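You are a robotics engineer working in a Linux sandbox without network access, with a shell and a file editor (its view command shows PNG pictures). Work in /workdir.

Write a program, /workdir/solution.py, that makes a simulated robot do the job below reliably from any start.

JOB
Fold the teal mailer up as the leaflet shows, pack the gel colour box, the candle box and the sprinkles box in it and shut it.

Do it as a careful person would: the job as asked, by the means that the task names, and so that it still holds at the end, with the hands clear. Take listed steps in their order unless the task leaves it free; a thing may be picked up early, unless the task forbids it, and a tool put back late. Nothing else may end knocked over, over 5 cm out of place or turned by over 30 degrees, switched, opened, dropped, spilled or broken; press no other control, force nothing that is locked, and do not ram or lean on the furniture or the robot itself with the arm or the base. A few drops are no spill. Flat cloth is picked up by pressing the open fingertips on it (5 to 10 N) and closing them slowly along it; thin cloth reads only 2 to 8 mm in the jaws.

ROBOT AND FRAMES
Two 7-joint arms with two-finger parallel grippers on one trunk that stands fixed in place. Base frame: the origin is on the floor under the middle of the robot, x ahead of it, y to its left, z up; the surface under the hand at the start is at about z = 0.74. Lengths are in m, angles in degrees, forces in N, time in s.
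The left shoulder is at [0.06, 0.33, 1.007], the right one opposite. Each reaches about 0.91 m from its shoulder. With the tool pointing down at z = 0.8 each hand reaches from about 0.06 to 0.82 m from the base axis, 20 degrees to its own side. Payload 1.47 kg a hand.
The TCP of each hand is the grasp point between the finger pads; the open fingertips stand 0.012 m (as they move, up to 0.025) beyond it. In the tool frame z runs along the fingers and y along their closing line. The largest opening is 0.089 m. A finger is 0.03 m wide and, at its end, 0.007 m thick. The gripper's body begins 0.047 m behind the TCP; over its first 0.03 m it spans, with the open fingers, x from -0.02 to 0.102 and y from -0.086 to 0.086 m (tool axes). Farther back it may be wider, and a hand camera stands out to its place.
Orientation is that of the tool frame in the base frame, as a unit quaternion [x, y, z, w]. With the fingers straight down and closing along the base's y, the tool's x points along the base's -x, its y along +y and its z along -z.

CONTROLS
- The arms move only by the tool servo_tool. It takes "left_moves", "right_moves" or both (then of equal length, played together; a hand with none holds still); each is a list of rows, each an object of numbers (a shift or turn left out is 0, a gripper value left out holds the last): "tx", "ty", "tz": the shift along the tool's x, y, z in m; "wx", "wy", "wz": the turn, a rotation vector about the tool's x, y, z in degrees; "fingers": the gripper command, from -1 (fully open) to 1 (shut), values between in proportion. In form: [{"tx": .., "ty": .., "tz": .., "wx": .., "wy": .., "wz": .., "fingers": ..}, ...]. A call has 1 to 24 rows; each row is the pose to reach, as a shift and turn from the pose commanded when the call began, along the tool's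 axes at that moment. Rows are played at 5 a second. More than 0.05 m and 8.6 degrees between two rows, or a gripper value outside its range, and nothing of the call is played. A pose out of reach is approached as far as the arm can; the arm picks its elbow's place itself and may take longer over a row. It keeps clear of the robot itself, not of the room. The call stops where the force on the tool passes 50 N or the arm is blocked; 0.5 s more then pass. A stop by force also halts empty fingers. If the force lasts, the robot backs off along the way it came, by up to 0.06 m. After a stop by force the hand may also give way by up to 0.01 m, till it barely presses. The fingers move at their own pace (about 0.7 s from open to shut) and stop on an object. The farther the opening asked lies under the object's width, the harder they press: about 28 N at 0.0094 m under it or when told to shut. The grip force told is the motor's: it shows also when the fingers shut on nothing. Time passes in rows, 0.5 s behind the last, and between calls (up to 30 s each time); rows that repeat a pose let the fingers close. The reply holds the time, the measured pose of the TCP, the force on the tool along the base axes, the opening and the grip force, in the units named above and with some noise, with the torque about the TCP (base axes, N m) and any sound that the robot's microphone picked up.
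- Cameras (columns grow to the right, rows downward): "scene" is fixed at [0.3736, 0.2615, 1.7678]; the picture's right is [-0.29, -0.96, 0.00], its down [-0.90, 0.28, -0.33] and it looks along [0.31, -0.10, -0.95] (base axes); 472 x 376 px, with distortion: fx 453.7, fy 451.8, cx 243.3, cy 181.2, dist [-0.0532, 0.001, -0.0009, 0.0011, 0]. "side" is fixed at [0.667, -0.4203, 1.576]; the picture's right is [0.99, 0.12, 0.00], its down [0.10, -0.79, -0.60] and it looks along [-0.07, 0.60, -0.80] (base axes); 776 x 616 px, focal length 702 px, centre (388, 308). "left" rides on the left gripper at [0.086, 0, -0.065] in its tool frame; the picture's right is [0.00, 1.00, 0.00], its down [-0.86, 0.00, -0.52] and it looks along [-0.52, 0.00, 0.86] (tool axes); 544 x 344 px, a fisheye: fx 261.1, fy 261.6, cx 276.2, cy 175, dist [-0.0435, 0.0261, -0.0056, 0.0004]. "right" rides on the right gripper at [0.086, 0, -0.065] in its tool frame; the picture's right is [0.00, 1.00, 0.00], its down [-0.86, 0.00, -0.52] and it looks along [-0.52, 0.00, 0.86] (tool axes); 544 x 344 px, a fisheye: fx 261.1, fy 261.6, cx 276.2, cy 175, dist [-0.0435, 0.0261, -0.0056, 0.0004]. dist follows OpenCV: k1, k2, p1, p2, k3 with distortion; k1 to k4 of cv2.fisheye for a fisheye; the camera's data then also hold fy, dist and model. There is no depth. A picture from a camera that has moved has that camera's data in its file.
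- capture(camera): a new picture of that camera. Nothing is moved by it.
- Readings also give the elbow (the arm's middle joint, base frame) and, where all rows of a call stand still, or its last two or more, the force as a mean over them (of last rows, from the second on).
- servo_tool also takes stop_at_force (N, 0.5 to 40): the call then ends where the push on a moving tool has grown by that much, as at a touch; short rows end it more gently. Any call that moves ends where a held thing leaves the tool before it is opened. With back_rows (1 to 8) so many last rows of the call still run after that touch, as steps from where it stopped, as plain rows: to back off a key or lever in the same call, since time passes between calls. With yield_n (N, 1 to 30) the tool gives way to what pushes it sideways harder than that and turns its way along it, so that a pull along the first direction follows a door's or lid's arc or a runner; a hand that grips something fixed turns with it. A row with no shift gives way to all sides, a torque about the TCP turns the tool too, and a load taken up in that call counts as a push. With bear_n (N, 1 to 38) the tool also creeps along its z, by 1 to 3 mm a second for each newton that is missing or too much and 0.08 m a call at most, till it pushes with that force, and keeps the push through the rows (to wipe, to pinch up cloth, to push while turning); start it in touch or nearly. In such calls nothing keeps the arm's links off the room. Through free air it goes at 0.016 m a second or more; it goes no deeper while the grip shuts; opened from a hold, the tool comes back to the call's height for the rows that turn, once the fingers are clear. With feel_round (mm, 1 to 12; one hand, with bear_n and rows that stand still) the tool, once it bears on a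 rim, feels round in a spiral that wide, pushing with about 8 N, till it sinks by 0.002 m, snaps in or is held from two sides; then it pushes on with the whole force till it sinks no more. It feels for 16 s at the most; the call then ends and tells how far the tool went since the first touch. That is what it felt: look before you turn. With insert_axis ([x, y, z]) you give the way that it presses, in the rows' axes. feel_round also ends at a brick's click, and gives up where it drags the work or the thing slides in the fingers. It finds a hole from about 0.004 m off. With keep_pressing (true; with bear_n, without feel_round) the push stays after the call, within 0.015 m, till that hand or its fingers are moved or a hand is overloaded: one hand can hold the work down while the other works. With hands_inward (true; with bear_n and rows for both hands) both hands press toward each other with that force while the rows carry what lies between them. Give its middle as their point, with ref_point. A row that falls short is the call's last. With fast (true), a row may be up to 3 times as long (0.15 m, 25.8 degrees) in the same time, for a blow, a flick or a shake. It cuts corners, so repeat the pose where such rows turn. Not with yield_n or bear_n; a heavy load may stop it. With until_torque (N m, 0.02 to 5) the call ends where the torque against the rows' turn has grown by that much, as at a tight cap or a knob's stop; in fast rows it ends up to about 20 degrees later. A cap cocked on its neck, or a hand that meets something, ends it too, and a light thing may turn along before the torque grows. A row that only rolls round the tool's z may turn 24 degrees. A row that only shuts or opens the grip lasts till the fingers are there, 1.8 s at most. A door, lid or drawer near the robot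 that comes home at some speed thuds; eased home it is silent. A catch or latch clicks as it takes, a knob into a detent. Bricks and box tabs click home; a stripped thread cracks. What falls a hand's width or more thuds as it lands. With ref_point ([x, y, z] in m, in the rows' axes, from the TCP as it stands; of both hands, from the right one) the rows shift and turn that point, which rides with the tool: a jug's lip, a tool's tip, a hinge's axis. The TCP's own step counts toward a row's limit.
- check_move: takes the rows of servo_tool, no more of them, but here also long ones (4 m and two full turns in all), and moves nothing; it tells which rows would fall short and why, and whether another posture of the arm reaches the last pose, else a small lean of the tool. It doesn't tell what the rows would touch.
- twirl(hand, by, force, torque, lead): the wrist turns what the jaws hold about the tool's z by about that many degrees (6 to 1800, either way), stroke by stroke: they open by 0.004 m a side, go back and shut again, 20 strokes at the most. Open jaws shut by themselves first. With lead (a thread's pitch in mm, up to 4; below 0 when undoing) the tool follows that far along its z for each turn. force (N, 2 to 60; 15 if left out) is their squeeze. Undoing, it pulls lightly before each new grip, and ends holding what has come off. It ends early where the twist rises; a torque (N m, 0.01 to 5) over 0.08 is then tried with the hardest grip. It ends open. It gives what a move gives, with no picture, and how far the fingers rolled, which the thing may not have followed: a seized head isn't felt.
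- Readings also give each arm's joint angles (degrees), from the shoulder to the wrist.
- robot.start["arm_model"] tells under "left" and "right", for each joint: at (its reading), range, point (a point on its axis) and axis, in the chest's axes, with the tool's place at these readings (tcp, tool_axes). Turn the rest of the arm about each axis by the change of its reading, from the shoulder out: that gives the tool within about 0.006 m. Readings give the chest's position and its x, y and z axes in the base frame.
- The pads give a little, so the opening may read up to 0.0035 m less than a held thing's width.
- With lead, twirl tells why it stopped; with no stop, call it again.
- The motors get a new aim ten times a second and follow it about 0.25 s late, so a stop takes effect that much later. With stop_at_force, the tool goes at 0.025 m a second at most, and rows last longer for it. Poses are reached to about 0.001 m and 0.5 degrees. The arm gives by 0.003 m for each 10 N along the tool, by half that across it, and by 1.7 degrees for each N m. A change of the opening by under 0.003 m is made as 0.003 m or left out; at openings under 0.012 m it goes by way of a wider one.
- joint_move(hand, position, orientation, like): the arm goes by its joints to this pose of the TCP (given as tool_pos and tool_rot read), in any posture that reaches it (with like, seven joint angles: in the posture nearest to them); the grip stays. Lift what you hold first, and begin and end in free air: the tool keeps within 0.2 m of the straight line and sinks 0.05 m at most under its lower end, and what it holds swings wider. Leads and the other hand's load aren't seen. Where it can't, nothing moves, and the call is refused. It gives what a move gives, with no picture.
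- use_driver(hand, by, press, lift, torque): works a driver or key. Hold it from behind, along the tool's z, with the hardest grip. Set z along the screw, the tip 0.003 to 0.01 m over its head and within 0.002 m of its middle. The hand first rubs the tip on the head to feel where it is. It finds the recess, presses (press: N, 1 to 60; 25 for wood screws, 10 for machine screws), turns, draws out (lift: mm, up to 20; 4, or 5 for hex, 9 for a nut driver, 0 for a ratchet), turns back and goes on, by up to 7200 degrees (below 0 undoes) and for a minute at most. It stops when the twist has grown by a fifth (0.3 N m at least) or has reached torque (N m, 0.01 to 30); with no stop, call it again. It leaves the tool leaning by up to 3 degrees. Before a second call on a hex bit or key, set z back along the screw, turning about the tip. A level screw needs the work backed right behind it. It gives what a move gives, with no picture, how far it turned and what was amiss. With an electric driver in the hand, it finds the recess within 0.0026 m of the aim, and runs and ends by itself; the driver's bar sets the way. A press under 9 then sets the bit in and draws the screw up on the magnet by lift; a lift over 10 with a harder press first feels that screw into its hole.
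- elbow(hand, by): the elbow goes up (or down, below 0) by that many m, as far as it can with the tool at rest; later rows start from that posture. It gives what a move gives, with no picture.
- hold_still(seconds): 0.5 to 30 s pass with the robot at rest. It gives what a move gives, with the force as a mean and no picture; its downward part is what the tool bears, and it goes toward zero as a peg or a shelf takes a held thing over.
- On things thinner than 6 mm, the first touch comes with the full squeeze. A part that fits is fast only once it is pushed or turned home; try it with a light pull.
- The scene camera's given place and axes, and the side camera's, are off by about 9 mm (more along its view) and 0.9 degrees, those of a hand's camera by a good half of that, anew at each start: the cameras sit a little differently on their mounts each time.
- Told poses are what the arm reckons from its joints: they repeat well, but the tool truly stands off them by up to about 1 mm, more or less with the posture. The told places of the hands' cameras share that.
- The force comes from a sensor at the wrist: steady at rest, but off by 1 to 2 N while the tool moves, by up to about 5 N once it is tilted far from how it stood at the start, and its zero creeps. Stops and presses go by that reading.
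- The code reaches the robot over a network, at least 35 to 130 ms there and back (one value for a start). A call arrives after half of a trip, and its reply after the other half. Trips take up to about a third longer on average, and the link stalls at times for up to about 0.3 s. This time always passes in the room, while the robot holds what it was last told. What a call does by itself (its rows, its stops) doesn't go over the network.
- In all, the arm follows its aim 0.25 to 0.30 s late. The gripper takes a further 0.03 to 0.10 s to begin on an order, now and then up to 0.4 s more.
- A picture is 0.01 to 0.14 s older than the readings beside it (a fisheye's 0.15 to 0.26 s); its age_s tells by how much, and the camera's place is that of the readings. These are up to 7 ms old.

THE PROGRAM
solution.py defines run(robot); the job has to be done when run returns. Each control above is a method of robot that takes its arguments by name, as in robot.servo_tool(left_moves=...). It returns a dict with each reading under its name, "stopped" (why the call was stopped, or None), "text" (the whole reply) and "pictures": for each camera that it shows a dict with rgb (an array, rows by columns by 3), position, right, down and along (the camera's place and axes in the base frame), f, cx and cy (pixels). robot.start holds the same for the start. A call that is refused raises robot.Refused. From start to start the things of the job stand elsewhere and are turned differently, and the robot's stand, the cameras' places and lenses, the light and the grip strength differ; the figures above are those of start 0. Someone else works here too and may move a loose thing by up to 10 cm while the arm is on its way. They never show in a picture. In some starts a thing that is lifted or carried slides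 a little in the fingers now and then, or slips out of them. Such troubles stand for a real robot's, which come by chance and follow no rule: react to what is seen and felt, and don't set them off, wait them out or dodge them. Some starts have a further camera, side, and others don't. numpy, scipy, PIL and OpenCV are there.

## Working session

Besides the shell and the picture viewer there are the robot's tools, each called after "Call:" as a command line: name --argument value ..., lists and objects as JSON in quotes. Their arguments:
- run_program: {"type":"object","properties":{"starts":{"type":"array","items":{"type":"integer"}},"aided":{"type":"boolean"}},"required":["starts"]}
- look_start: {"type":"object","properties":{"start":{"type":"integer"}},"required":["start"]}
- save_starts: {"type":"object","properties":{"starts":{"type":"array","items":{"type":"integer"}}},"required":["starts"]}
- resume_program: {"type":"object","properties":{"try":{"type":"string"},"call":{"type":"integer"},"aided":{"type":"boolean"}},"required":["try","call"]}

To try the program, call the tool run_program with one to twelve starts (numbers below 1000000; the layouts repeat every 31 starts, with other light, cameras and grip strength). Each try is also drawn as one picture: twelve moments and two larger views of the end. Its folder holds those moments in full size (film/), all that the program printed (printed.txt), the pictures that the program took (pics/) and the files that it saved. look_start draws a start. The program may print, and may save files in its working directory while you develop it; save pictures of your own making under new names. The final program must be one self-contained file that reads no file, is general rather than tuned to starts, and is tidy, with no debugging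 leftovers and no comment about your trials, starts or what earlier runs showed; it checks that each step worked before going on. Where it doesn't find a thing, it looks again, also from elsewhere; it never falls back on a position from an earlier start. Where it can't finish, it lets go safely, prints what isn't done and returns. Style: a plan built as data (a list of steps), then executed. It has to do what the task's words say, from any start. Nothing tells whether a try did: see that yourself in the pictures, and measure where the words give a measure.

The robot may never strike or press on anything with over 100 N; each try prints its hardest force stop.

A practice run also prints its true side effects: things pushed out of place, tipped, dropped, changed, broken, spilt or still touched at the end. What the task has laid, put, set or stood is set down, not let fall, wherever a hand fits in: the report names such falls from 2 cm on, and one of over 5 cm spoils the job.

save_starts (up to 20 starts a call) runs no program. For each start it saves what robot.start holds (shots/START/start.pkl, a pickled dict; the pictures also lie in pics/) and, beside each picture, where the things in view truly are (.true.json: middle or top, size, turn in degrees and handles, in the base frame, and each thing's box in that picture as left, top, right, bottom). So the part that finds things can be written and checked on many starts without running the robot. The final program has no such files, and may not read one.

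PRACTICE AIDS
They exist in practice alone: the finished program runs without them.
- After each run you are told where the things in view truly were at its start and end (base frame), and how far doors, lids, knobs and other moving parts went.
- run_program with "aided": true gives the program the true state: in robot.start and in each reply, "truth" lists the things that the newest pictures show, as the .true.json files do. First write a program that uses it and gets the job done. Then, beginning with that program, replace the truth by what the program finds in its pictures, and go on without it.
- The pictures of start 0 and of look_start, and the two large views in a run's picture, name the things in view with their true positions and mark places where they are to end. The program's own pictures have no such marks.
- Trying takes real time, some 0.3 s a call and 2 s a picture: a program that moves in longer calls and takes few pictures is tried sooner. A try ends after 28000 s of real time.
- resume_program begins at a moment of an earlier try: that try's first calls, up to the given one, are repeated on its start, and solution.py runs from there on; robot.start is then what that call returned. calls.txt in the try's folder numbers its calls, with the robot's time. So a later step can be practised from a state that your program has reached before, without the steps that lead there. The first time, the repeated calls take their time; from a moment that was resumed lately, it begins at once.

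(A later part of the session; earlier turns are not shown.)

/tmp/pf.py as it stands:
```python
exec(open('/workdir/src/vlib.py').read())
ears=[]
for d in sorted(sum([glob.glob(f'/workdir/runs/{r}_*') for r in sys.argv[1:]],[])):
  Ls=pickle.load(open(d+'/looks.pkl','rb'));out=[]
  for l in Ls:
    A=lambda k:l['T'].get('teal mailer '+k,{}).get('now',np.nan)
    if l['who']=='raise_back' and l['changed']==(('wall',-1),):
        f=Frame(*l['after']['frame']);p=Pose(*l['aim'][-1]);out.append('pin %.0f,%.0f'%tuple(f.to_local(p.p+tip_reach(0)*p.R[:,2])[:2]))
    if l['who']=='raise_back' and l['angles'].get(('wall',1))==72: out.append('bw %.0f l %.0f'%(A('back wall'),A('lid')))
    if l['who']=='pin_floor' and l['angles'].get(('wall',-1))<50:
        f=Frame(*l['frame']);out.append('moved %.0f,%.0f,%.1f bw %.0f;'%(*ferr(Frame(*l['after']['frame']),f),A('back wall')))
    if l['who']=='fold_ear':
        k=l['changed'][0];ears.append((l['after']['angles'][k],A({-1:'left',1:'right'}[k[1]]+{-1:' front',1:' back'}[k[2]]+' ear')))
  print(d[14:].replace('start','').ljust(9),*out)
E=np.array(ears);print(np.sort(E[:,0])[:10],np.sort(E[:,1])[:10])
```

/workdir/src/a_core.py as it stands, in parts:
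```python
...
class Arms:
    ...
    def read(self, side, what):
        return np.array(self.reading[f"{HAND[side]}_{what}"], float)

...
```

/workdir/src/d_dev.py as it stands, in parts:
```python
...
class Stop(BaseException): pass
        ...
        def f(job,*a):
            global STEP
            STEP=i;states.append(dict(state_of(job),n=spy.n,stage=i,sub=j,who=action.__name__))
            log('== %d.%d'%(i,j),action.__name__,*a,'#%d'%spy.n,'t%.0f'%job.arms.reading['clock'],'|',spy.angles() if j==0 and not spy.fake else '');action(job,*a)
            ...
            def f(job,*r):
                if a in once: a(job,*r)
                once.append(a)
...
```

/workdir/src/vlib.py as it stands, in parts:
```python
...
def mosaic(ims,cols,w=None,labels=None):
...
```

Call:
run_program --starts '[1038,1047,1036,1003,1028,71,73,1015]' --aided true

```text
start 1038: the program ran to its end; ended at 526 s after 296 calls; force stops 0; side effects: prize box is still touched; prize box left front ear is still touched; prize box left back ear is still touched; prize box left side is still touched; picture: runs/074_start1038/film.png
truly, at the start (base frame, m): teal mailer middle [0.56, 0.254, 0.741], turned -84.0 degrees; gel colour box middle [0.509, -0.162, 0.757], turned 85.0 degrees; teal mailer inside top [0.564, 0.254, 0.743], turned -84.0 degrees; candle box middle [0.691, -0.184, 0.757], turned 86.0 degrees; sprinkles box middle [0.6, -0.173, 0.758], turned 79.0 degrees; teal mailer front wall middle [0.46, 0.244, 0.741], turned to 0.0 degrees (shut 90.0, open 0.0); teal mailer right front ear middle [0.475, 0.109, 0.741], turned to -0.0 degrees (shut 90.0, open 0.0); black slate board middle [0.6, -0.173, 0.744], turned 83.0 degrees; teal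 mailer left front ear middle [0.447, 0.378, 0.741], turned to -0.0 degrees (shut 90.0, open 0.0); teal mailer right outer wall middle [0.575, 0.112, 0.741], turned to 0.0 degrees (shut 90.0, open 0.0); teal mailer left outer wall middle [0.545, 0.396, 0.741], turned to 0.0 degrees (shut 90.0, open 0.0); teal mailer right wall top middle [0.578, 0.075, 0.741], turned to 0.0 degrees (shut 90.0, open 0.0); teal mailer back wall middle [0.66, 0.264, 0.741], turned to -0.0 degrees (shut 90.0, open 0.0); teal mailer left wall top middle [0.541, 0.433, 0.741], turned to 0.0 degrees (shut 90.0, open 0.0); teal mailer right inner wall middle [0.582, 0.038, 0.741], turned to 0.0 degrees (shut 90.0, open 0.0); teal mailer right back ear middle [0.673, 0.13, 0.741], turned to 0.0 degrees (shut 90.0, open 0.0)
truly, at the end (base frame, m): teal mailer middle [0.534, 0.21, 0.741], turned -103.0 degrees; gel colour box middle [0.509, -0.162, 0.757], turned 85.0 degrees; teal mailer inside top [0.538, 0.209, 0.743], turned -103.0 degrees; candle box middle [0.691, -0.184, 0.757], turned 86.0 degrees; sprinkles box middle [0.6, -0.173, 0.758], turned 79.0 degrees; teal mailer left front ear middle [0.522, 0.321, 0.774], turned to 89.5 degrees (shut 90.0, open 0.0); teal mailer left back ear middle [0.594, 0.305, 0.776], turned to 89.5 degrees (shut 90.0, open 0.0); teal mailer left outer wall middle [0.565, 0.349, 0.741], turned to 0.0 degrees (shut 90.0, open 0.0); teal mailer right wall top middle [0.511, 0.108, 0.81], turned to 88.7 degrees (shut 90.0, open 0.0); teal mailer left wall top middle [0.574, 0.386, 0.742], turned to 4.6 degrees (shut 90.0, open 0.0); teal mailer right inner wall middle [0.512, 0.111, 0.776], turned to 90.7 degrees (shut 90.0, open 0.0); teal mailer right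 outer wall middle [0.51, 0.104, 0.776], turned to 89.6 degrees (shut 90.0, open 0.0); teal mailer right back ear middle [0.548, 0.099, 0.776], turned to 89.6 degrees (shut 90.0, open 0.0); teal mailer left inner wall middle [0.581, 0.419, 0.755], turned to 18.1 degrees (shut 90.0, open 0.0); teal mailer front wall middle [0.47, 0.225, 0.775], turned to 91.0 degrees (shut 90.0, open 0.0); teal mailer right lid wing middle [0.591, 0.072, 0.874], turned to -1.3 degrees (shut 90.0, open 0.0)
truly, parts that move: teal mailer front wall turns from 90 (shut) to 0 (open) degrees: 0 at the start, 0 to 136.1 on the way, 91 at the end; teal mailer right front ear turns from 90 (shut) to 0 (open) degrees: -0 at the start, -3.3 to 157.6 on the way, 90 at the end; teal mailer left front ear turns from 90 (shut) to 0 (open) degrees: -0 at the start, -3.3 to 156.5 on the way, 89.5 at the end; teal mailer right outer wall turns from 90 (shut) to 0 (open) degrees: 0 at the start, -0.6 to 90.4 on the way, 89.6 at the end; teal mailer left outer wall turns from 90 (shut) to 0 (open) degrees: 0 at the start, -0.1 to 9.5 on the way, 0 at the end; teal mailer right wall top turns from 90 (shut) to 0 (open) degrees: 0 at the start, -0.1 to 89.6 on the way, 88.7 at the end; teal mailer back wall turns from 90 (shut) to 0 (open) degrees: -0 at the start, -1.8 to 124 on the way, 87.3 at the end; teal mailer left wall top turns from 90 (shut) to 0 (open) degrees: 0 at the start, 0 to 20.6 on the way, 4.6 at the end

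start 1047: the program ran to its end; ended at 352 s after 197 calls; force stops 0; side effects: prize box is still touched; prize box left front ear is still touched; prize box left back ear is still touched; prize box left side is still touched; picture: runs/074_start1047/film.png
truly, at the start (base frame, m): teal mailer middle [0.544, 0.224, 0.741], turned -63.0 degrees; gel colour box middle [0.64, -0.171, 0.757], turned -105.0 degrees; teal mailer inside top [0.548, 0.226, 0.743], turned -63.0 degrees; candle box middle [0.464, -0.117, 0.757], turned -104.0 degrees; sprinkles box middle [0.552, -0.144, 0.758], turned -111.0 degrees; black slate board middle [0.552, -0.144, 0.744], turned -107.0 degrees; teal mailer front wall middle [0.454, 0.179, 0.741], turned to 0.0 degrees (shut 90.0, open 0.0); teal mailer left front ear middle [0.395, 0.3, 0.741], turned to -0.0 degrees (shut 90.0, open 0.0); teal mailer right front ear middle [0.516, 0.059, 0.741], turned to -0.0 degrees (shut 90.0, open 0.0); teal mailer left outer wall middle [0.48, 0.351, 0.741], turned to 0.0 degrees (shut 90.0, open 0.0); teal mailer left wall top middle [0.463, 0.385, 0.741], turned to 0.0 degrees (shut 90.0, open 0.0); teal mailer right inner wall middle [0.641, 0.03, 0.741], turned to 0.0 degrees (shut 90.0, open 0.0); teal mailer right wall top middle [0.625, 0.063, 0.741], turned to 0.0 degrees (shut 90.0, open 0.0); teal mailer left inner wall middle [0.447, 0.417, 0.741], turned to 0.0 degrees (shut 90.0, open 0.0); teal mailer right outer wall middle [0.608, 0.097, 0.741], turned to 0.0 degrees (shut 90.0, open 0.0); teal mailer back wall middle [0.634, 0.269, 0.741], turned to -0.0 degrees (shut 90.0, open 0.0)
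truly, at the end (base frame, m): teal mailer middle [0.536, 0.231, 0.741], turned -103.0 degrees; gel colour box middle [0.64, -0.171, 0.757], turned -105.0 degrees; teal mailer inside top [0.539, 0.23, 0.743], turned -103.0 degrees; candle box middle [0.464, -0.117, 0.757], turned -104.0 degrees; sprinkles box middle [0.552, -0.144, 0.758], turned -111.0 degrees; teal mailer left front ear middle [0.522, 0.341, 0.775], turned to 90.3 degrees (shut 90.0, open 0.0); teal mailer left back ear middle [0.596, 0.324, 0.776], turned to 90.5 degrees (shut 90.0, open 0.0); teal mailer left outer wall middle [0.567, 0.37, 0.741], turned to 0.0 degrees (shut 90.0, open 0.0); teal mailer right wall top middle [0.513, 0.128, 0.81], turned to 88.1 degrees (shut 90.0, open 0.0); teal mailer right front ear middle [0.476, 0.136, 0.775], turned to 89.6 degrees (shut 90.0, open 0.0); teal mailer left wall top middle [0.575, 0.406, 0.742], turned to 0.8 degrees (shut 90.0, open 0.0); teal mailer right inner wall middle [0.513, 0.132, 0.776], turned to 91.3 degrees (shut 90.0, open 0.0); teal mailer right outer wall middle [0.512, 0.125, 0.776], turned to 89.6 degrees (shut 90.0, open 0.0); teal mailer right back ear middle [0.55, 0.12, 0.776], turned to 89.6 degrees (shut 90.0, open 0.0); teal mailer left inner wall middle [0.583, 0.44, 0.753], turned to 19.0 degrees (shut 90.0, open 0.0); teal mailer front wall middle [0.47, 0.246, 0.775], turned to 88.6 degrees (shut 90.0, open 0.0)
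truly, parts that move: teal mailer front wall turns from 90 (shut) to 0 (open) degrees: 0 at the start, 0 to 135.7 on the way, 88.6 at the end; teal mailer left front ear turns from 90 (shut) to 0 (open) degrees: -0 at the start, -2.6 to 155.8 on the way, 90.3 at the end; teal mailer right front ear turns from 90 (shut) to 0 (open) degrees: -0 at the start, -2.6 to 157.5 on the way, 89.6 at the end; teal mailer left outer wall turns from 90 (shut) to 0 (open) degrees: 0 at the start, 0 to 10 on the way, 0 at the end; teal mailer left wall top turns from 90 (shut) to 0 (open) degrees: 0 at the start, -2.9 to 13.5 on the way, 0.8 at the end; teal mailer right inner wall turns from 90 (shut) to 0 (open) degrees: 0 at the start, 0 to 134.5 on the way, 91.3 at the end; teal mailer right wall top turns from 90 (shut) to 0 (open) degrees: 0 at the start, 0 to 88.8 on the way, 88.1 at the end; teal mailer left inner wall turns from 90 (shut) to 0 (open) degrees: 0 at the start, 0 to 71.6 on the way, 19 at the end

start 1036: the program ran to its end; ended at 352 s after 196 calls; force stops 0; side effects: prize box is still touched; prize box left front ear is still touched; prize box left back ear is still touched; prize box left side is still touched; picture: runs/074_start1036/film.png
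truly, at the start (base frame, m): teal mailer middle [0.536, 0.194, 0.741], turned -71.0 degrees; gel colour box middle [0.496, -0.279, 0.757], turned 129.0 degrees; teal mailer inside top [0.54, 0.195, 0.743], turned -71.0 degrees; candle box middle [0.644, -0.169, 0.757], turned 130.0 degrees; sprinkles box middle [0.57, -0.224, 0.758], turned 123.0 degrees; teal mailer front wall middle [0.442, 0.161, 0.741], turned to 0.0 degrees (shut 90.0, open 0.0); teal mailer left front ear middle [0.398, 0.289, 0.741], turned to -0.0 degrees (shut 90.0, open 0.0); teal mailer left outer wall middle [0.489, 0.328, 0.741], turned to 0.0 degrees (shut 90.0, open 0.0); teal mailer right front ear middle [0.487, 0.034, 0.741], turned to -0.0 degrees (shut 90.0, open 0.0); teal mailer back wall middle [0.631, 0.227, 0.741], turned to -0.0 degrees (shut 90.0, open 0.0); teal mailer left wall top middle [0.477, 0.364, 0.741], turned to 0.0 degrees (shut 90.0, open 0.0); teal mailer right outer wall middle [0.583, 0.059, 0.741], turned to 0.0 degrees (shut 90.0, open 0.0); teal mailer left back ear middle [0.586, 0.354, 0.741], turned to 0.0 degrees (shut 90.0, open 0.0); teal mailer left inner wall middle [0.465, 0.398, 0.741], turned to 0.0 degrees (shut 90.0, open 0.0); teal mailer right wall top middle [0.596, 0.024, 0.741], turned to 0.0 degrees (shut 90.0, open 0.0); black slate board middle [0.57, -0.224, 0.744], turned 127.0 degrees
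truly, at the end (base frame, m): teal mailer middle [0.534, 0.212, 0.741], turned -103.0 degrees; gel colour box middle [0.496, -0.279, 0.757], turned 129.0 degrees; teal mailer inside top [0.538, 0.211, 0.743], turned -103.0 degrees; candle box middle [0.644, -0.169, 0.757], turned 130.0 degrees; sprinkles box middle [0.57, -0.224, 0.758], turned 123.0 degrees; teal mailer left front ear middle [0.522, 0.322, 0.774], turned to 90.0 degrees (shut 90.0, open 0.0); teal mailer left back ear middle [0.594, 0.305, 0.775], turned to 90.1 degrees (shut 90.0, open 0.0); teal mailer left outer wall middle [0.566, 0.35, 0.741], turned to 0.0 degrees (shut 90.0, open 0.0); teal mailer right wall top middle [0.51, 0.109, 0.81], turned to 89.3 degrees (shut 90.0, open 0.0); teal mailer right front ear middle [0.475, 0.117, 0.774], turned to 89.6 degrees (shut 90.0, open 0.0); teal mailer left wall top middle [0.574, 0.387, 0.742], turned to 1.4 degrees (shut 90.0, open 0.0); teal mailer right inner wall middle [0.511, 0.113, 0.776], turned to 90.1 degrees (shut 90.0, open 0.0); teal mailer right outer wall middle [0.509, 0.106, 0.776], turned to 89.6 degrees (shut 90.0, open 0.0); teal mailer right back ear middle [0.547, 0.101, 0.775], turned to 89.6 degrees (shut 90.0, open 0.0); teal mailer left inner wall middle [0.582, 0.421, 0.754], turned to 19.3 degrees (shut 90.0, open 0.0); teal mailer front wall middle [0.469, 0.226, 0.775], turned to 90.8 degrees (shut 90.0, open 0.0)
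truly, parts that move: teal mailer front wall turns from 90 (shut) to 0 (open) degrees: 0 at the start, 0 to 135.2 on the way, 90.8 at the end; teal mailer left front ear turns from 90 (shut) to 0 (open) degrees: -0 at the start, -2 to 155.8 on the way, 90 at the end; teal mailer left outer wall turns from 90 (shut) to 0 (open) degrees: 0 at the start, 0 to 9.8 on the way, 0 at the end; teal mailer right front ear turns from 90 (shut) to 0 (open) degrees: -0 at the start, -2 to 156.9 on the way, 89.6 at the end; teal mailer back wall turns from 90 (shut) to 0 (open) degrees: -0 at the start, -1.6 to 125.8 on the way, 87.7 at the end; teal mailer left wall top turns from 90 (shut) to 0 (open) degrees: 0 at the start, -2.2 to 15.4 on the way, 1.4 at the end; teal mailer right outer wall turns from 90 (shut) to 0 (open) degrees: 0 at the start, -0.5 to 90.5 on the way, 89.6 at the end; teal mailer left back ear turns from 90 (shut) to 0 (open) degrees: 0 at the start, 0 to 158.4 on the way, 90.1 at the end

start 1003: the program ran to its end; ended at 356 s after 194 calls; force stops 0; side effects: prize box is still touched; prize box left front ear is still touched; prize box left back ear is still touched; prize box left side is still touched; picture: runs/074_start1003/film.png
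truly, at the start (base frame, m): teal mailer middle [0.522, 0.248, 0.741], turned -61.0 degrees; gel colour box middle [0.476, -0.267, 0.757], turned -175.0 degrees; teal mailer inside top [0.525, 0.25, 0.743], turned -61.0 degrees; candle box middle [0.466, -0.083, 0.757], turned -174.0 degrees; sprinkles box middle [0.471, -0.175, 0.758], turned 179.0 degrees; teal mailer front wall middle [0.434, 0.2, 0.741], turned to 0.0 degrees (shut 90.0, open 0.0); black slate board middle [0.471, -0.175, 0.744], turned -177.0 degrees; teal mailer left front ear middle [0.37, 0.318, 0.741], turned to -0.0 degrees (shut 90.0, open 0.0); teal mailer right front ear middle [0.5, 0.082, 0.741], turned to -0.0 degrees (shut 90.0, open 0.0); teal mailer left outer wall middle [0.453, 0.373, 0.741], turned to 0.0 degrees (shut 90.0, open 0.0); teal mailer right outer wall middle [0.591, 0.124, 0.741], turned to 0.0 degrees (shut 90.0, open 0.0); teal mailer back wall middle [0.61, 0.297, 0.741], turned to -0.0 degrees (shut 90.0, open 0.0); teal mailer left wall top middle [0.435, 0.406, 0.741], turned to 0.0 degrees (shut 90.0, open 0.0); teal mailer right wall top middle [0.609, 0.091, 0.741], turned to 0.0 degrees (shut 90.0, open 0.0); teal mailer left back ear middle [0.543, 0.414, 0.741], turned to 0.0 degrees (shut 90.0, open 0.0); teal mailer right back ear middle [0.674, 0.178, 0.741], turned to 0.0 degrees (shut 90.0, open 0.0)
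truly, at the end (base frame, m): teal mailer middle [0.533, 0.249, 0.741], turned -103.0 degrees; gel colour box middle [0.476, -0.267, 0.757], turned -175.0 degrees; teal mailer inside top [0.537, 0.248, 0.743], turned -103.0 degrees; candle box middle [0.466, -0.083, 0.757], turned -174.0 degrees; sprinkles box middle [0.471, -0.175, 0.758], turned 179.0 degrees; teal mailer left front ear middle [0.52, 0.36, 0.775], turned to 90.1 degrees (shut 90.0, open 0.0); teal mailer left back ear middle [0.595, 0.343, 0.777], turned to 90.2 degrees (shut 90.0, open 0.0); teal mailer left outer wall middle [0.565, 0.388, 0.741], turned to 0.0 degrees (shut 90.0, open 0.0); teal mailer right wall top middle [0.509, 0.147, 0.81], turned to 89.4 degrees (shut 90.0, open 0.0); teal mailer right front ear middle [0.473, 0.155, 0.775], turned to 89.6 degrees (shut 90.0, open 0.0); teal mailer left wall top middle [0.573, 0.425, 0.742], turned to 0.1 degrees (shut 90.0, open 0.0); teal mailer right inner wall middle [0.51, 0.15, 0.776], turned to 90.0 degrees (shut 90.0, open 0.0); teal mailer right outer wall middle [0.509, 0.143, 0.776], turned to 89.6 degrees (shut 90.0, open 0.0); teal mailer right back ear middle [0.548, 0.138, 0.777], turned to 89.5 degrees (shut 90.0, open 0.0); teal mailer left inner wall middle [0.581, 0.458, 0.754], turned to 21.0 degrees (shut 90.0, open 0.0); teal mailer front wall middle [0.467, 0.264, 0.775], turned to 88.2 degrees (shut 90.0, open 0.0)
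truly, parts that move: teal mailer front wall turns from 90 (shut) to 0 (open) degrees: 0 at the start, 0 to 134.8 on the way, 88.2 at the end; teal mailer left front ear turns from 90 (shut) to 0 (open) degrees: -0 at the start, -1.4 to 155.2 on the way, 90.1 at the end; teal mailer right front ear turns from 90 (shut) to 0 (open) degrees: -0 at the start, -1.4 to 158.1 on the way, 89.6 at the end; teal mailer left outer wall turns from 90 (shut) to 0 (open) degrees: 0 at the start, 0 to 7.2 on the way, 0 at the end; teal mailer right outer wall turns from 90 (shut) to 0 (open) degrees: 0 at the start, -0.6 to 90.4 on the way, 89.6 at the end; teal mailer back wall turns from 90 (shut) to 0 (open) degrees: -0 at the start, -1.6 to 126.3 on the way, 84.7 at the end; teal mailer left wall top turns from 90 (shut) to 0 (open) degrees: 0 at the start, -3.3 to 13.2 on the way, 0.1 at the end; teal mailer right wall top turns from 90 (shut) to 0 (open) degrees: 0 at the start, -0.1 to 90.1 on the way, 89.4 at the end

start 1028: the program ran to its end; ended at 344 s after 195 calls; force stops 0; side effects: prize box is still touched; prize box left front ear is still touched; prize box left back ear is still touched; prize box left side is still touched; picture: runs/074_start1028/film.png
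truly, at the start (base frame, m): teal mailer middle [0.456, 0.206, 0.741], turned -71.0 degrees; gel colour box middle [0.369, -0.178, 0.757], turned 103.0 degrees; teal mailer inside top [0.459, 0.208, 0.743], turned -71.0 degrees; candle box middle [0.55, -0.145, 0.757], turned 104.0 degrees; sprinkles box middle [0.459, -0.162, 0.758], turned 97.0 degrees; black slate board middle [0.459, -0.162, 0.744], turned 101.0 degrees; teal mailer front wall middle [0.361, 0.173, 0.741], turned to 0.0 degrees (shut 90.0, open 0.0); teal mailer right outer wall middle [0.503, 0.072, 0.741], turned to 0.0 degrees (shut 90.0, open 0.0); teal mailer right front ear middle [0.407, 0.046, 0.741], turned to -0.0 degrees (shut 90.0, open 0.0); teal mailer back wall middle [0.55, 0.24, 0.741], turned to -0.0 degrees (shut 90.0, open 0.0); teal mailer right wall top middle [0.515, 0.037, 0.741], turned to 0.0 degrees (shut 90.0, open 0.0); teal mailer right back ear middle [0.594, 0.112, 0.741], turned to 0.0 degrees (shut 90.0, open 0.0); teal mailer right inner wall middle [0.528, 0.002, 0.741], turned to 0.0 degrees (shut 90.0, open 0.0); teal mailer left outer wall middle [0.408, 0.341, 0.741], turned to 0.0 degrees (shut 90.0, open 0.0); teal mailer left front ear middle [0.317, 0.3, 0.741], turned to -0.0 degrees (shut 90.0, open 0.0); teal mailer left back ear middle [0.504, 0.367, 0.741], turned to 0.0 degrees (shut 90.0, open 0.0)
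truly, at the end (base frame, m): teal mailer middle [0.535, 0.209, 0.741], turned -103.0 degrees; gel colour box middle [0.369, -0.178, 0.757], turned 103.0 degrees; teal mailer inside top [0.539, 0.209, 0.743], turned -103.0 degrees; candle box middle [0.55, -0.145, 0.757], turned 104.0 degrees; sprinkles box middle [0.459, -0.162, 0.758], turned 97.0 degrees; teal mailer left front ear middle [0.522, 0.32, 0.775], turned to 89.9 degrees (shut 90.0, open 0.0); teal mailer left back ear middle [0.596, 0.303, 0.776], turned to 90.0 degrees (shut 90.0, open 0.0); teal mailer left outer wall middle [0.566, 0.349, 0.741], turned to 0.0 degrees (shut 90.0, open 0.0); teal mailer right wall top middle [0.512, 0.107, 0.81], turned to 87.8 degrees (shut 90.0, open 0.0); teal mailer right front ear middle [0.476, 0.115, 0.775], turned to 89.6 degrees (shut 90.0, open 0.0); teal mailer left wall top middle [0.574, 0.385, 0.742], turned to 1.5 degrees (shut 90.0, open 0.0); teal mailer right inner wall middle [0.513, 0.111, 0.776], turned to 91.6 degrees (shut 90.0, open 0.0); teal mailer right outer wall middle [0.511, 0.104, 0.776], turned to 89.6 degrees (shut 90.0, open 0.0); teal mailer right back ear middle [0.55, 0.098, 0.776], turned to 89.6 degrees (shut 90.0, open 0.0); teal mailer left inner wall middle [0.582, 0.419, 0.754], turned to 19.7 degrees (shut 90.0, open 0.0); teal mailer right lid wing middle [0.587, 0.072, 0.875], turned to -0.2 degrees (shut 90.0, open 0.0)
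truly, parts that move: teal mailer front wall turns from 90 (shut) to 0 (open) degrees: 0 at the start, 0 to 135.7 on the way, 88.5 at the end; teal mailer right outer wall turns from 90 (shut) to 0 (open) degrees: 0 at the start, -0.4 to 90.5 on the way, 89.6 at the end; teal mailer right front ear turns from 90 (shut) to 0 (open) degrees: -0 at the start, -2.8 to 158.7 on the way, 89.6 at the end; teal mailer back wall turns from 90 (shut) to 0 (open) degrees: -0 at the start, -1.6 to 120.4 on the way, 86.3 at the end; teal mailer right wall top turns from 90 (shut) to 0 (open) degrees: 0 at the start, 0 to 88.5 on the way, 87.8 at the end; teal mailer right back ear turns from 90 (shut) to 0 (open) degrees: 0 at the start, 0 to 159.6 on the way, 89.6 at the end; teal mailer right inner wall turns from 90 (shut) to 0 (open) degrees: 0 at the start, 0 to 134.7 on the way, 91.6 at the end; teal mailer left outer wall turns from 90 (shut) to 0 (open) degrees: 0 at the start, 0 to 8.7 on the way, 0 at the end

start 71: the program ran to its end; ended at 360 s after 197 calls; force stops 0; side effects: prize box is still touched; prize box left front ear is still touched; prize box left back ear is still touched; prize box left side is still touched; picture: runs/074_start71/film.png
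truly, at the start (base frame, m): teal mailer middle [0.578, 0.257, 0.741], turned -79.0 degrees; gel colour box middle [0.604, -0.089, 0.757], turned -87.0 degrees; teal mailer inside top [0.582, 0.258, 0.743], turned -79.0 degrees; candle box middle [0.42, -0.091, 0.757], turned -86.0 degrees; sprinkles box middle [0.512, -0.09, 0.758], turned -93.0 degrees; teal mailer front wall middle [0.479, 0.238, 0.741], turned to 0.0 degrees (shut 90.0, open 0.0); teal mailer left front ear middle [0.455, 0.371, 0.741], turned to -0.0 degrees (shut 90.0, open 0.0); teal mailer right front ear middle [0.506, 0.106, 0.741], turned to -0.0 degrees (shut 90.0, open 0.0); teal mailer left outer wall middle [0.551, 0.397, 0.741], turned to 0.0 degrees (shut 90.0, open 0.0); teal mailer left wall top middle [0.544, 0.434, 0.741], turned to 0.0 degrees (shut 90.0, open 0.0); teal mailer right outer wall middle [0.605, 0.117, 0.741], turned to 0.0 degrees (shut 90.0, open 0.0); teal mailer back wall middle [0.677, 0.276, 0.741], turned to -0.0 degrees (shut 90.0, open 0.0); teal mailer left inner wall middle [0.537, 0.47, 0.741], turned to 0.0 degrees (shut 90.0, open 0.0); black slate board middle [0.512, -0.09, 0.744], turned -89.0 degrees; teal mailer right wall top middle [0.612, 0.08, 0.741], turned to 0.0 degrees (shut 90.0, open 0.0); teal mailer left back ear middle [0.65, 0.408, 0.741], turned to 0.0 degrees (shut 90.0, open 0.0)
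truly, at the end (base frame, m): teal mailer middle [0.536, 0.271, 0.741], turned -102.0 degrees; gel colour box middle [0.604, -0.089, 0.757], turned -87.0 degrees; teal mailer inside top [0.539, 0.27, 0.743], turned -102.0 degrees; candle box middle [0.42, -0.091, 0.757], turned -86.0 degrees; sprinkles box middle [0.512, -0.09, 0.758], turned -93.0 degrees; teal mailer left front ear middle [0.521, 0.382, 0.775], turned to 89.3 degrees (shut 90.0, open 0.0); teal mailer left back ear middle [0.595, 0.366, 0.776], turned to 89.4 degrees (shut 90.0, open 0.0); teal mailer left outer wall middle [0.566, 0.41, 0.741], turned to 0.0 degrees (shut 90.0, open 0.0); teal mailer right wall top middle [0.513, 0.168, 0.81], turned to 89.2 degrees (shut 90.0, open 0.0); teal mailer right front ear middle [0.477, 0.176, 0.775], turned to 89.6 degrees (shut 90.0, open 0.0); teal mailer left wall top middle [0.574, 0.447, 0.742], turned to 5.1 degrees (shut 90.0, open 0.0); teal mailer right inner wall middle [0.514, 0.172, 0.776], turned to 90.2 degrees (shut 90.0, open 0.0); teal mailer right outer wall middle [0.513, 0.165, 0.776], turned to 89.6 degrees (shut 90.0, open 0.0); teal mailer right back ear middle [0.551, 0.16, 0.776], turned to 89.6 degrees (shut 90.0, open 0.0); teal mailer left inner wall middle [0.581, 0.481, 0.753], turned to 14.3 degrees (shut 90.0, open 0.0); teal mailer front wall middle [0.47, 0.285, 0.775], turned to 88.7 degrees (shut 90.0, open 0.0)
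truly, parts that move: teal mailer front wall turns from 90 (shut) to 0 (open) degrees: 0 at the start, 0 to 134.9 on the way, 88.7 at the end; teal mailer left front ear turns from 90 (shut) to 0 (open) degrees: -0 at the start, -1.2 to 157.2 on the way, 89.3 at the end; teal mailer right front ear turns from 90 (shut) to 0 (open) degrees: -0 at the start, -1.2 to 159.2 on the way, 89.6 at the end; teal mailer left outer wall turns from 90 (shut) to 0 (open) degrees: 0 at the start, 0 to 9.9 on the way, 0 at the end; teal mailer left wall top turns from 90 (shut) to 0 (open) degrees: 0 at the start, 0 to 21.7 on the way, 5.1 at the end; teal mailer right outer wall turns from 90 (shut) to 0 (open) degrees: 0 at the start, -0.3 to 90.5 on the way, 89.6 at the end; teal mailer back wall turns from 90 (shut) to 0 (open) degrees: -0 at the start, -1.6 to 128.2 on the way, 86.7 at the end; teal mailer left inner wall turns from 90 (shut) to 0 (open) degrees: 0 at the start, 0 to 64.4 on the way, 14.3 at the end

start 73: the program ran to its end; ended at 436 s after 261 calls; force stops 1, the hardest at 50 N; side effects: prize box is still touched; prize box left front ear is still touched; prize box left back ear is still touched; prize box left side is still touched; picture: runs/074_start73/film.png
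truly, at the start (base frame, m): teal mailer middle [0.522, 0.248, 0.741], turned -61.0 degrees; gel colour box middle [0.476, -0.267, 0.757], turned -175.0 degrees; teal mailer inside top [0.525, 0.25, 0.743], turned -61.0 degrees; candle box middle [0.466, -0.083, 0.757], turned -174.0 degrees; sprinkles box middle [0.471, -0.175, 0.758], turned 179.0 degrees; black slate board middle [0.471, -0.175, 0.744], turned -177.0 degrees; teal mailer front wall middle [0.434, 0.2, 0.741], turned to 0.0 degrees (shut 90.0, open 0.0); teal mailer right front ear middle [0.5, 0.082, 0.741], turned to -0.0 degrees (shut 90.0, open 0.0); teal mailer left front ear middle [0.37, 0.318, 0.741], turned to -0.0 degrees (shut 90.0, open 0.0); teal mailer right outer wall middle [0.591, 0.124, 0.741], turned to 0.0 degrees (shut 90.0, open 0.0); teal mailer left outer wall middle [0.453, 0.373, 0.741], turned to 0.0 degrees (shut 90.0, open 0.0); teal mailer right wall top middle [0.609, 0.091, 0.741], turned to 0.0 degrees (shut 90.0, open 0.0); teal mailer back wall middle [0.61, 0.297, 0.741], turned to -0.0 degrees (shut 90.0, open 0.0); teal mailer left wall top middle [0.435, 0.406, 0.741], turned to 0.0 degrees (shut 90.0, open 0.0); teal mailer right inner wall middle [0.627, 0.059, 0.741], turned to 0.0 degrees (shut 90.0, open 0.0); teal mailer left inner wall middle [0.417, 0.438, 0.741], turned to 0.0 degrees (shut 90.0, open 0.0)
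truly, at the end (base frame, m): teal mailer middle [0.536, 0.251, 0.741], turned -103.0 degrees; gel colour box middle [0.476, -0.267, 0.757], turned -175.0 degrees; teal mailer inside top [0.539, 0.25, 0.743], turned -103.0 degrees; candle box middle [0.466, -0.083, 0.757], turned -174.0 degrees; sprinkles box middle [0.471, -0.175, 0.758], turned 179.0 degrees; teal mailer left front ear middle [0.523, 0.362, 0.775], turned to 90.3 degrees (shut 90.0, open 0.0); teal mailer left back ear middle [0.597, 0.345, 0.777], turned to 90.4 degrees (shut 90.0, open 0.0); teal mailer left outer wall middle [0.567, 0.39, 0.742], turned to 0.0 degrees (shut 90.0, open 0.0); teal mailer right wall top middle [0.512, 0.149, 0.81], turned to 88.8 degrees (shut 90.0, open 0.0); teal mailer right front ear middle [0.476, 0.157, 0.775], turned to 89.6 degrees (shut 90.0, open 0.0); teal mailer left wall top middle [0.575, 0.427, 0.742], turned to 0.6 degrees (shut 90.0, open 0.0); teal mailer right inner wall middle [0.513, 0.152, 0.776], turned to 90.6 degrees (shut 90.0, open 0.0); teal mailer right outer wall middle [0.512, 0.146, 0.776], turned to 89.6 degrees (shut 90.0, open 0.0); teal mailer right back ear middle [0.551, 0.14, 0.777], turned to 89.6 degrees (shut 90.0, open 0.0); teal mailer left inner wall middle [0.583, 0.46, 0.754], turned to 21.6 degrees (shut 90.0, open 0.0); teal mailer front wall middle [0.47, 0.266, 0.775], turned to 89.4 degrees (shut 90.0, open 0.0)
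truly, parts that move: teal mailer front wall turns from 90 (shut) to 0 (open) degrees: 0 at the start, 0 to 134.6 on the way, 89.4 at the end; teal mailer right front ear turns from 90 (shut) to 0 (open) degrees: -0 at the start, -0.9 to 157.5 on the way, 89.6 at the end; teal mailer left front ear turns from 90 (shut) to 0 (open) degrees: -0 at the start, -0.9 to 155.9 on the way, 90.3 at the end; teal mailer right outer wall turns from 90 (shut) to 0 (open) degrees: 0 at the start, -0.5 to 90.4 on the way, 89.6 at the end; teal mailer left outer wall turns from 90 (shut) to 0 (open) degrees: 0 at the start, 0 to 8 on the way, 0 at the end; teal mailer right wall top turns from 90 (shut) to 0 (open) degrees: 0 at the start, 0 to 89.8 on the way, 88.8 at the end; teal mailer back wall turns from 90 (shut) to 0 (open) degrees: -0 at the start, -1.8 to 116.3 on the way, 84.5 at the end; teal mailer left wall top turns from 90 (shut) to 0 (open) degrees: 0 at the start, -2.7 to 14.1 on the way, 0.6 at the end

start 1015: the program ran to its end; ended at 345 s after 200 calls; force stops 0; side effects: prize box is still touched; prize box left front ear is still touched; prize box left back ear is still touched; prize box left side is still touched; picture: runs/074_start1015/film.png
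truly, at the start (base frame, m): teal mailer middle [0.495, 0.11, 0.741], turned -112.0 degrees; gel colour box middle [0.424, -0.288, 0.757], turned 75.0 degrees; teal mailer inside top [0.498, 0.109, 0.743], turned -112.0 degrees; candle box middle [0.601, -0.34, 0.757], turned 76.0 degrees; sprinkles box middle [0.512, -0.314, 0.758], turned 69.0 degrees; teal mailer front wall middle [0.402, 0.149, 0.741], turned to 0.0 degrees (shut 90.0, open 0.0); teal mailer right front ear middle [0.351, 0.024, 0.741], turned to -0.0 degrees (shut 90.0, open 0.0); teal mailer right outer wall middle [0.44, -0.021, 0.741], turned to 0.0 degrees (shut 90.0, open 0.0); teal mailer back wall middle [0.588, 0.072, 0.741], turned to -0.0 degrees (shut 90.0, open 0.0); teal mailer left front ear middle [0.455, 0.273, 0.741], turned to -0.0 degrees (shut 90.0, open 0.0); teal mailer right wall top middle [0.426, -0.056, 0.741], turned to 0.0 degrees (shut 90.0, open 0.0); teal mailer left outer wall middle [0.549, 0.242, 0.741], turned to 0.0 degrees (shut 90.0, open 0.0); teal mailer right inner wall middle [0.412, -0.09, 0.741], turned to 0.0 degrees (shut 90.0, open 0.0); black slate board middle [0.512, -0.314, 0.744], turned 73.0 degrees; teal mailer right back ear middle [0.535, -0.052, 0.741], turned to 0.0 degrees (shut 90.0, open 0.0); teal mailer left wall top middle [0.563, 0.277, 0.741], turned to 0.0 degrees (shut 90.0, open 0.0)
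truly, at the end (base frame, m): teal mailer middle [0.535, 0.19, 0.741], turned -103.0 degrees; gel colour box middle [0.424, -0.288, 0.757], turned 75.0 degrees; teal mailer inside top [0.539, 0.189, 0.743], turned -103.0 degrees; candle box middle [0.601, -0.34, 0.757], turned 76.0 degrees; sprinkles box middle [0.512, -0.314, 0.758], turned 69.0 degrees; teal mailer left front ear middle [0.523, 0.3, 0.774], turned to 90.1 degrees (shut 90.0, open 0.0); teal mailer left back ear middle [0.595, 0.283, 0.776], turned to 90.1 degrees (shut 90.0, open 0.0); teal mailer left outer wall middle [0.567, 0.329, 0.741], turned to 0.0 degrees (shut 90.0, open 0.0); teal mailer right wall top middle [0.511, 0.087, 0.81], turned to 88.9 degrees (shut 90.0, open 0.0); teal mailer right front ear middle [0.476, 0.096, 0.774], turned to 89.6 degrees (shut 90.0, open 0.0); teal mailer left wall top middle [0.575, 0.365, 0.742], turned to 2.9 degrees (shut 90.0, open 0.0); teal mailer right inner wall middle [0.512, 0.091, 0.776], turned to 90.5 degrees (shut 90.0, open 0.0); teal mailer right outer wall middle [0.51, 0.084, 0.776], turned to 89.6 degrees (shut 90.0, open 0.0); teal mailer right back ear middle [0.548, 0.079, 0.776], turned to 89.6 degrees (shut 90.0, open 0.0); teal mailer left inner wall middle [0.583, 0.399, 0.754], turned to 17.4 degrees (shut 90.0, open 0.0); teal mailer front wall middle [0.47, 0.205, 0.775], turned to 90.0 degrees (shut 90.0, open 0.0)
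truly, parts that move: teal mailer front wall turns from 90 (shut) to 0 (open) degrees: 0 at the start, 0 to 133.7 on the way, 90 at the end; teal mailer right front ear turns from 90 (shut) to 0 (open) degrees: -0 at the start, -0 to 158.1 on the way, 89.6 at the end; teal mailer right outer wall turns from 90 (shut) to 0 (open) degrees: 0 at the start, -0.3 to 90.5 on the way, 89.6 at the end; teal mailer back wall turns from 90 (shut) to 0 (open) degrees: -0 at the start, -1.6 to 125.2 on the way, 87.2 at the end; teal mailer left front ear turns from 90 (shut) to 0 (open) degrees: -0 at the start, -0 to 155.8 on the way, 90.1 at the end; teal mailer right wall top turns from 90 (shut) to 0 (open) degrees: 0 at the start, 0 to 89.9 on the way, 88.9 at the end; teal mailer left outer wall turns from 90 (shut) to 0 (open) degrees: 0 at the start, 0 to 9 on the way, 0 at the end; teal mailer right inner wall turns from 90 (shut) to 0 (open) degrees: 0 at the start, 0 to 133.3 on the way, 90.5 at the end
```

```bash
cd /workdir/src; grep -n "PRINT Could" ../runs/074_*/log.txt; sed -i "s/l\['who'\]=='raise_back' and l\['changed'\]/l['who'] in('raise_back','pin_for_back') and l['changed']/" /tmp/pf.py; python3 /tmp/pf.py 074; ./lg 074_start1038 42 80 150| grep -v "turn_hand\|withdraw"; echo ------; ./lg 074_start73 56 82 150| grep -v "turn_hand\|withdraw"
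```

```text
../runs/074_start1038/log.txt:55:PRINT Could not raise the back wall: the fold ('wall', 1) stands at only 0 degrees
../runs/074_start1038/log.txt:111:PRINT Could not raise the back wall: the fold ('wall', 1) stands at only 60 degrees
../runs/074_start73/log.txt:58:PRINT Could not raise the back wall: the fold ('wall', 1) stands at only 1 degrees
074_1003  pin 55,-30 bw 68 l -11 moved -2,-0,-0.1 bw 64;
074_1015  pin 59,-29 bw 67 l -9 moved -2,-1,-0.1 bw 63;
074_1028  pin 60,-24 bw 64 l -4 moved -2,-1,0.0 bw 61;
074_1036  pin 56,-33 bw 67 l -10 moved -2,-1,0.1 bw 63;
074_1038  pin 62,-21 pin 52,-45 bw 60 l -3 pin 49,-43 bw 66 l -9 moved -1,-1,-0.0 bw 63;
074_1047  pin 61,-30 bw 67 l -10 moved -1,-1,-0.1 bw 64;
074_71    pin 55,-34 bw 69 l -10 moved -1,-1,0.2 bw 64;
074_73    pin 61,-20 pin 51,-46 bw 61 l -4 moved -2,-1,-0.3 bw 61;
[85.4 85.7 86.5 86.5 86.5 86.7 88.1 88.4 88.4 88.6] [88.2 88.3 88.4 88.4 88.5 88.5 88.7 88.8 89.1 89.3]
#43 t68 slide:3 m495,245,742/-95/0 liw=66 lwt=17 L -1,1,0 R 0,0,0
look #46 drag ag 0.94 0.4s err -0.6,1.2,-0.1 ou-=21(6)
== 1.2 lift_tail #46 t68 | 
#47 t72 lift_tail:7 m487,246,780/-95/18 bw=-2 fw=3 low=7 L 0,0,0 R 0,-1,0
#48 t75 lift_tail:9 m487,246,779/-95/18 L 0,0,0 R 1,-1,0
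#49 t76 lift_tail:10 m492,246,767/-96/10 bw=3 low=10 rlw=4 fw=0 L -1,-1,0 R 2,-1,-1
#50 t78 lift_tail:11 m490,251,767/-95/8 bw=2 lfe=3 liw=37 lwt=7 rlw=3 low=0 L 0,0,0 R 1,-1,-1
== 1.3 kink_front #50 t78 | 
#51 t81 approach:3 m490,251,766/-95/8 lfe=4 L 0,0,0 R 0,-1,-1
#52 t83 bear_down:2 m492,251,752/-94/9 bw=5 fw=9 l=3 rlw=7 lfe=0 L 0,2,17 R 1,-1,-2
#53 t84 press_harder:3 L 1,2,19 R 1,-1,-2
#54 t87 kink_front:5 m452,255,803/-94/67 bw=9 fw=67 l=6 rlw=4 L 1,1,20 R 0,0,-1
#55 t91 kink_front:6 m484,252,775/-94/30 bw=2 fw=30 l=2 rlw=2 L 1,2,20 R 1,-1,-1
#56 t92 kink_front:7 m480,253,776/-95/29 L 0,0,0 R 1,-1,-1
#57 t94 kink_front:8 m475,261,754/-97/10 L 0,0,0 R 1,-1,-1
== 1.4 pin_for_back #57 t94 | 
#58 t95 approach:3 m474,261,754/-97/10 L 0,0,0 R 0,-1,-1
#59 t98 bear_down:2 m475,261,741/-97/0 bw=13 l=8 rlw=8 L 0,5,16 R 1,-1,-2
#60 t99 press_harder:3 L 1,3,23 R 1,-1,-2
look #63 pin_for_back ag 0.80/0.80 3.2s err -0.1,1.2,0.0 wa-=30(30)
#64 t104 approach:3 m464,265,742/-97/0 rlw=0 bw=0 l=0 L 0,0,0 R 1,-1,-1
#65 t106 bear_down:2 m464,265,741/-97/0 L 1,3,17 R 1,-1,-1
#66 t107 press_harder:3 L 1,1,24 R 1,-1,-1
== 1.5 raise_back #66 t107 | 
#67 t110 raise_back:7 L 1,2,24 R 0,0,0
look #70 raise_back ag 0.95 1.1s err 0.9,1.4,0.1 wa+=0(0)
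PRINT Could not raise the back wall: the fold ('wall', 1) stands at only 0 degrees
------
#56 t90 kink_front:5 m444,261,803/-93/67 bw=8 fw=67 l=6 rlw=4 L 0,1,19 R 0,1,0
#57 t93 kink_front:6 m476,259,775/-93/30 bw=2 fw=30 l=2 rlw=2 L 0,1,21 R 0,0,0
#58 t94 kink_front:7 m471,260,776/-94/29 L 0,0,0 R 0,0,0
#59 t96 kink_front:8 m467,268,754/-95/11 L 0,0,0 R 0,0,0
== 1.4 pin_for_back #59 t96 | 
#60 t97 approach:3 m466,269,753/-95/10 L 0,0,1 R 0,0,0
#61 t100 bear_down:2 m465,269,741/-95/0 bw=13 l=8 rlw=7 L 0,3,18 R 1,0,-1
#62 t101 press_harder:3 L 0,3,22 R 1,0,-1
#63 t102 press_harder:3 L 1,2,24 R 0,0,-1
look #66 pin_for_back ag 0.79/0.79 3.9s err 0.1,-0.9,0.4 wa-=29(30)
#67 t108 approach:3 m456,273,742/-95/0 rlw=0 bw=0 l=0 L 0,0,0 R 1,0,0
#68 t110 bear_down:2 m456,273,741/-95/0 L 2,2,17 R 0,-1,0
#69 t111 press_harder:3 L 1,1,23 R 0,0,0
== 1.5 raise_back #69 t111 | 
#70 t114 raise_back:7 m456,273,741/-96/0 L 1,1,23 R 0,0,0
look #73 raise_back ag 0.95 1.0s err 0.6,-0.3,0.4 wa+=1(0) in-=35(42)
PRINT Could not raise the back wall: the fold ('wall', 1) stands at only 1 degrees
```

```bash
cd /workdir/src; ls ../runs/071_start1038/pics/*.png | sed 's/.*\///' | head -60 | tr '\n' ' '; cat > /tmp/t.py <<'E'
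exec(open('/workdir/src/vlib.py').read())
fs=[f for f in sorted(glob.glob('/workdir/runs/071_start1038/pics/*.png')) if '/000_' not in f][27:42]
mosaic([cv2.imread(f)[...,::-1] for f in fs],3,420,[f[-13:] for f in fs])
E
python3 /tmp/t.py; ./lg 074_start1038 92 116 150| grep -v "turn_hand\|withdraw"; ./lg 074_start73 98 122 150| grep -v "turn_hand\|withdraw"
```

```text
000_left.png 000_right.png 000_scene.png 000_side.png 003_scene.png 004_left.png 005_right.png 009_scene.png 010_left.png 011_right.png 014_scene.png 015_left.png 016_right.png 022_scene.png 023_left.png 024_right.png 027_scene.png 028_left.png 029_right.png 038_scene.png 039_left.png 040_right.png 045_scene.png 046_left.png 047_right.png 049_scene.png 050_left.png 051_right.png 071_scene.png 072_left.png 073_right.png 075_scene.png 076_left.png 077_right.png 085_scene.png 086_left.png 087_right.png 091_scene.png 092_left.png 093_right.png 095_scene.png 096_left.png 097_right.png 099_scene.png 100_left.png 101_right.png 118_scene.png 119_left.png 120_right.png 128_scene.png 129_left.png 130_right.png 133_scene.png 134_left.png 135_right.png 142_scene.png 143_left.png 144_right.png 150_scene.png 151_left.png #92 t148 J take_handle:7 L -1,0,0 R 0,1,0
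#93 t151 approach:3 L 0,0,0 R 0,0,-1
look #96 take_handle ag 0.96 0.4s err -0.2,0.7,0.0
#97 t155 bear_down:2 L 0,0,0 R -2,1,19
#98 t158 take_handle:12 liw=65 low=4 lwt=16 L -1,0,0 R -2,1,19
#99 t159 pinch:1 liw=68 lwt=17 L -1,-3,0 R -2,1,19
#100 t162 take_handle:16 m466,265,742/-96/0 liw=69 L -1,0,1 R 0,0,0
== 1.1 drag #100 t162 | 
look #103 drag ag 0.93 0.4s err -0.4,0.5,0.1 ou-=19(4)
#104 t166 slide:3 m493,245,742/-96/0 lwt=16 L -1,-1,1 R 0,0,0
look #107 drag ag 0.92 0.5s err -0.6,1.5,0.1 ou-=20(4)
== 1.2 lift_tail #107 t166 | 
#108 t170 lift_tail:7 m490,246,767/-95/22 bw=-2 liw=70 L -1,1,1 R 0,-1,-1
#109 t171 lift_tail:9 m489,246,767/-96/22 L 0,0,1 R 1,-1,-1
#110 t172 lift_tail:10 m493,245,760/-96/12 bw=2 lfe=2 low=7 rlw=4 L -1,-1,0 R 2,0,-1
#111 t174 lift_tail:11 m492,247,758/-95/13 liw=39 lwt=7 rlw=2 low=0 lfe=0 L 0,0,0 R 1,-1,-1
== 1.3 kink_front #111 t174 | 
== 1.4 pin_for_back #111 t174 | 
#112 t178 approach:3 m492,249,757/-95/12 rlw=3 L 0,0,0 R 1,-1,-1
#113 t180 bear_down:2 m493,249,742/-94/0 bw=16 l=9 rlw=14 L 1,4,17 R 1,-1,-3
#114 t182 press_harder:3 m493,249,741/-94/0 L 0,3,22 R 1,-1,-3
look #117 pin_for_back ag 0.91 0.8s err -0.1,1.3,-0.1 wa-=30(30)
#100 t158 bear_down:2 m455,273,741/-96/0 L 0,0,0 R -1,0,21
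#101 t161 take_handle:12 liw=72 low=3 lwt=10 L -1,0,0 R -1,0,22
#102 t163 pinch:1 liw=76 lwt=11 L -1,1,1 R -1,-1,22
#103 t165 take_handle:16 m455,272,742/-95/0 L -1,0,0 R 0,-1,0
== 1.1 drag #103 t165 | 
look #106 drag ag 0.93 0.4s err -0.9,-1.6,0.1 ou-=20(3) in-=58(76)
#107 t169 slide:3 m486,254,741/-95/0 lwt=10 L -1,-1,1 R 0,0,0
look #110 drag ag 0.94 0.4s err -1.0,-1.3,0.2 ou-=23(3) in-=58(76)
== 1.2 lift_tail #110 t169 | 
#111 t174 lift_tail:7 m482,255,766/-94/22 bw=-2 L 0,-1,1 R 0,0,0
#112 t175 lift_tail:9 L 0,-1,1 R 0,0,0
#113 t176 lift_tail:10 m485,255,760/-95/12 lfe=2 liw=77 low=6 lwt=11 rlw=3 bw=0 L -1,-1,0 R 1,1,0
#114 t178 lift_tail:11 m486,257,758/-94/12 liw=43 lwt=3 low=0 lfe=0 L 0,0,0 R 0,0,0
== 1.3 kink_front #114 t178 | 
== 1.4 pin_for_back #114 t178 | 
#115 t182 approach:3 m485,257,758/-94/12 L 0,0,0 R 0,0,0
#116 t184 bear_down:2 m488,257,743/-94/2 bw=14 l=8 rlw=15 L 2,3,19 R 1,-1,-2
#117 t185 press_harder:3 m488,257,742/-94/0 bw=16 L 1,3,22 R 0,0,-2
look #120 pin_for_back ag 0.89 0.7s err -0.5,-0.6,0.3 wa-=29(30) wi+=8(15)
#121 t188 approach:3 m477,261,755/-94/10 bw=4 rlw=2 l=0 L 0,0,0 R 0,0,0
#122 t190 bear_down:2 m478,261,741/-94/0 bw=16 l=7 rlw=13 L 1,5,16 R 1,-1,-2
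```

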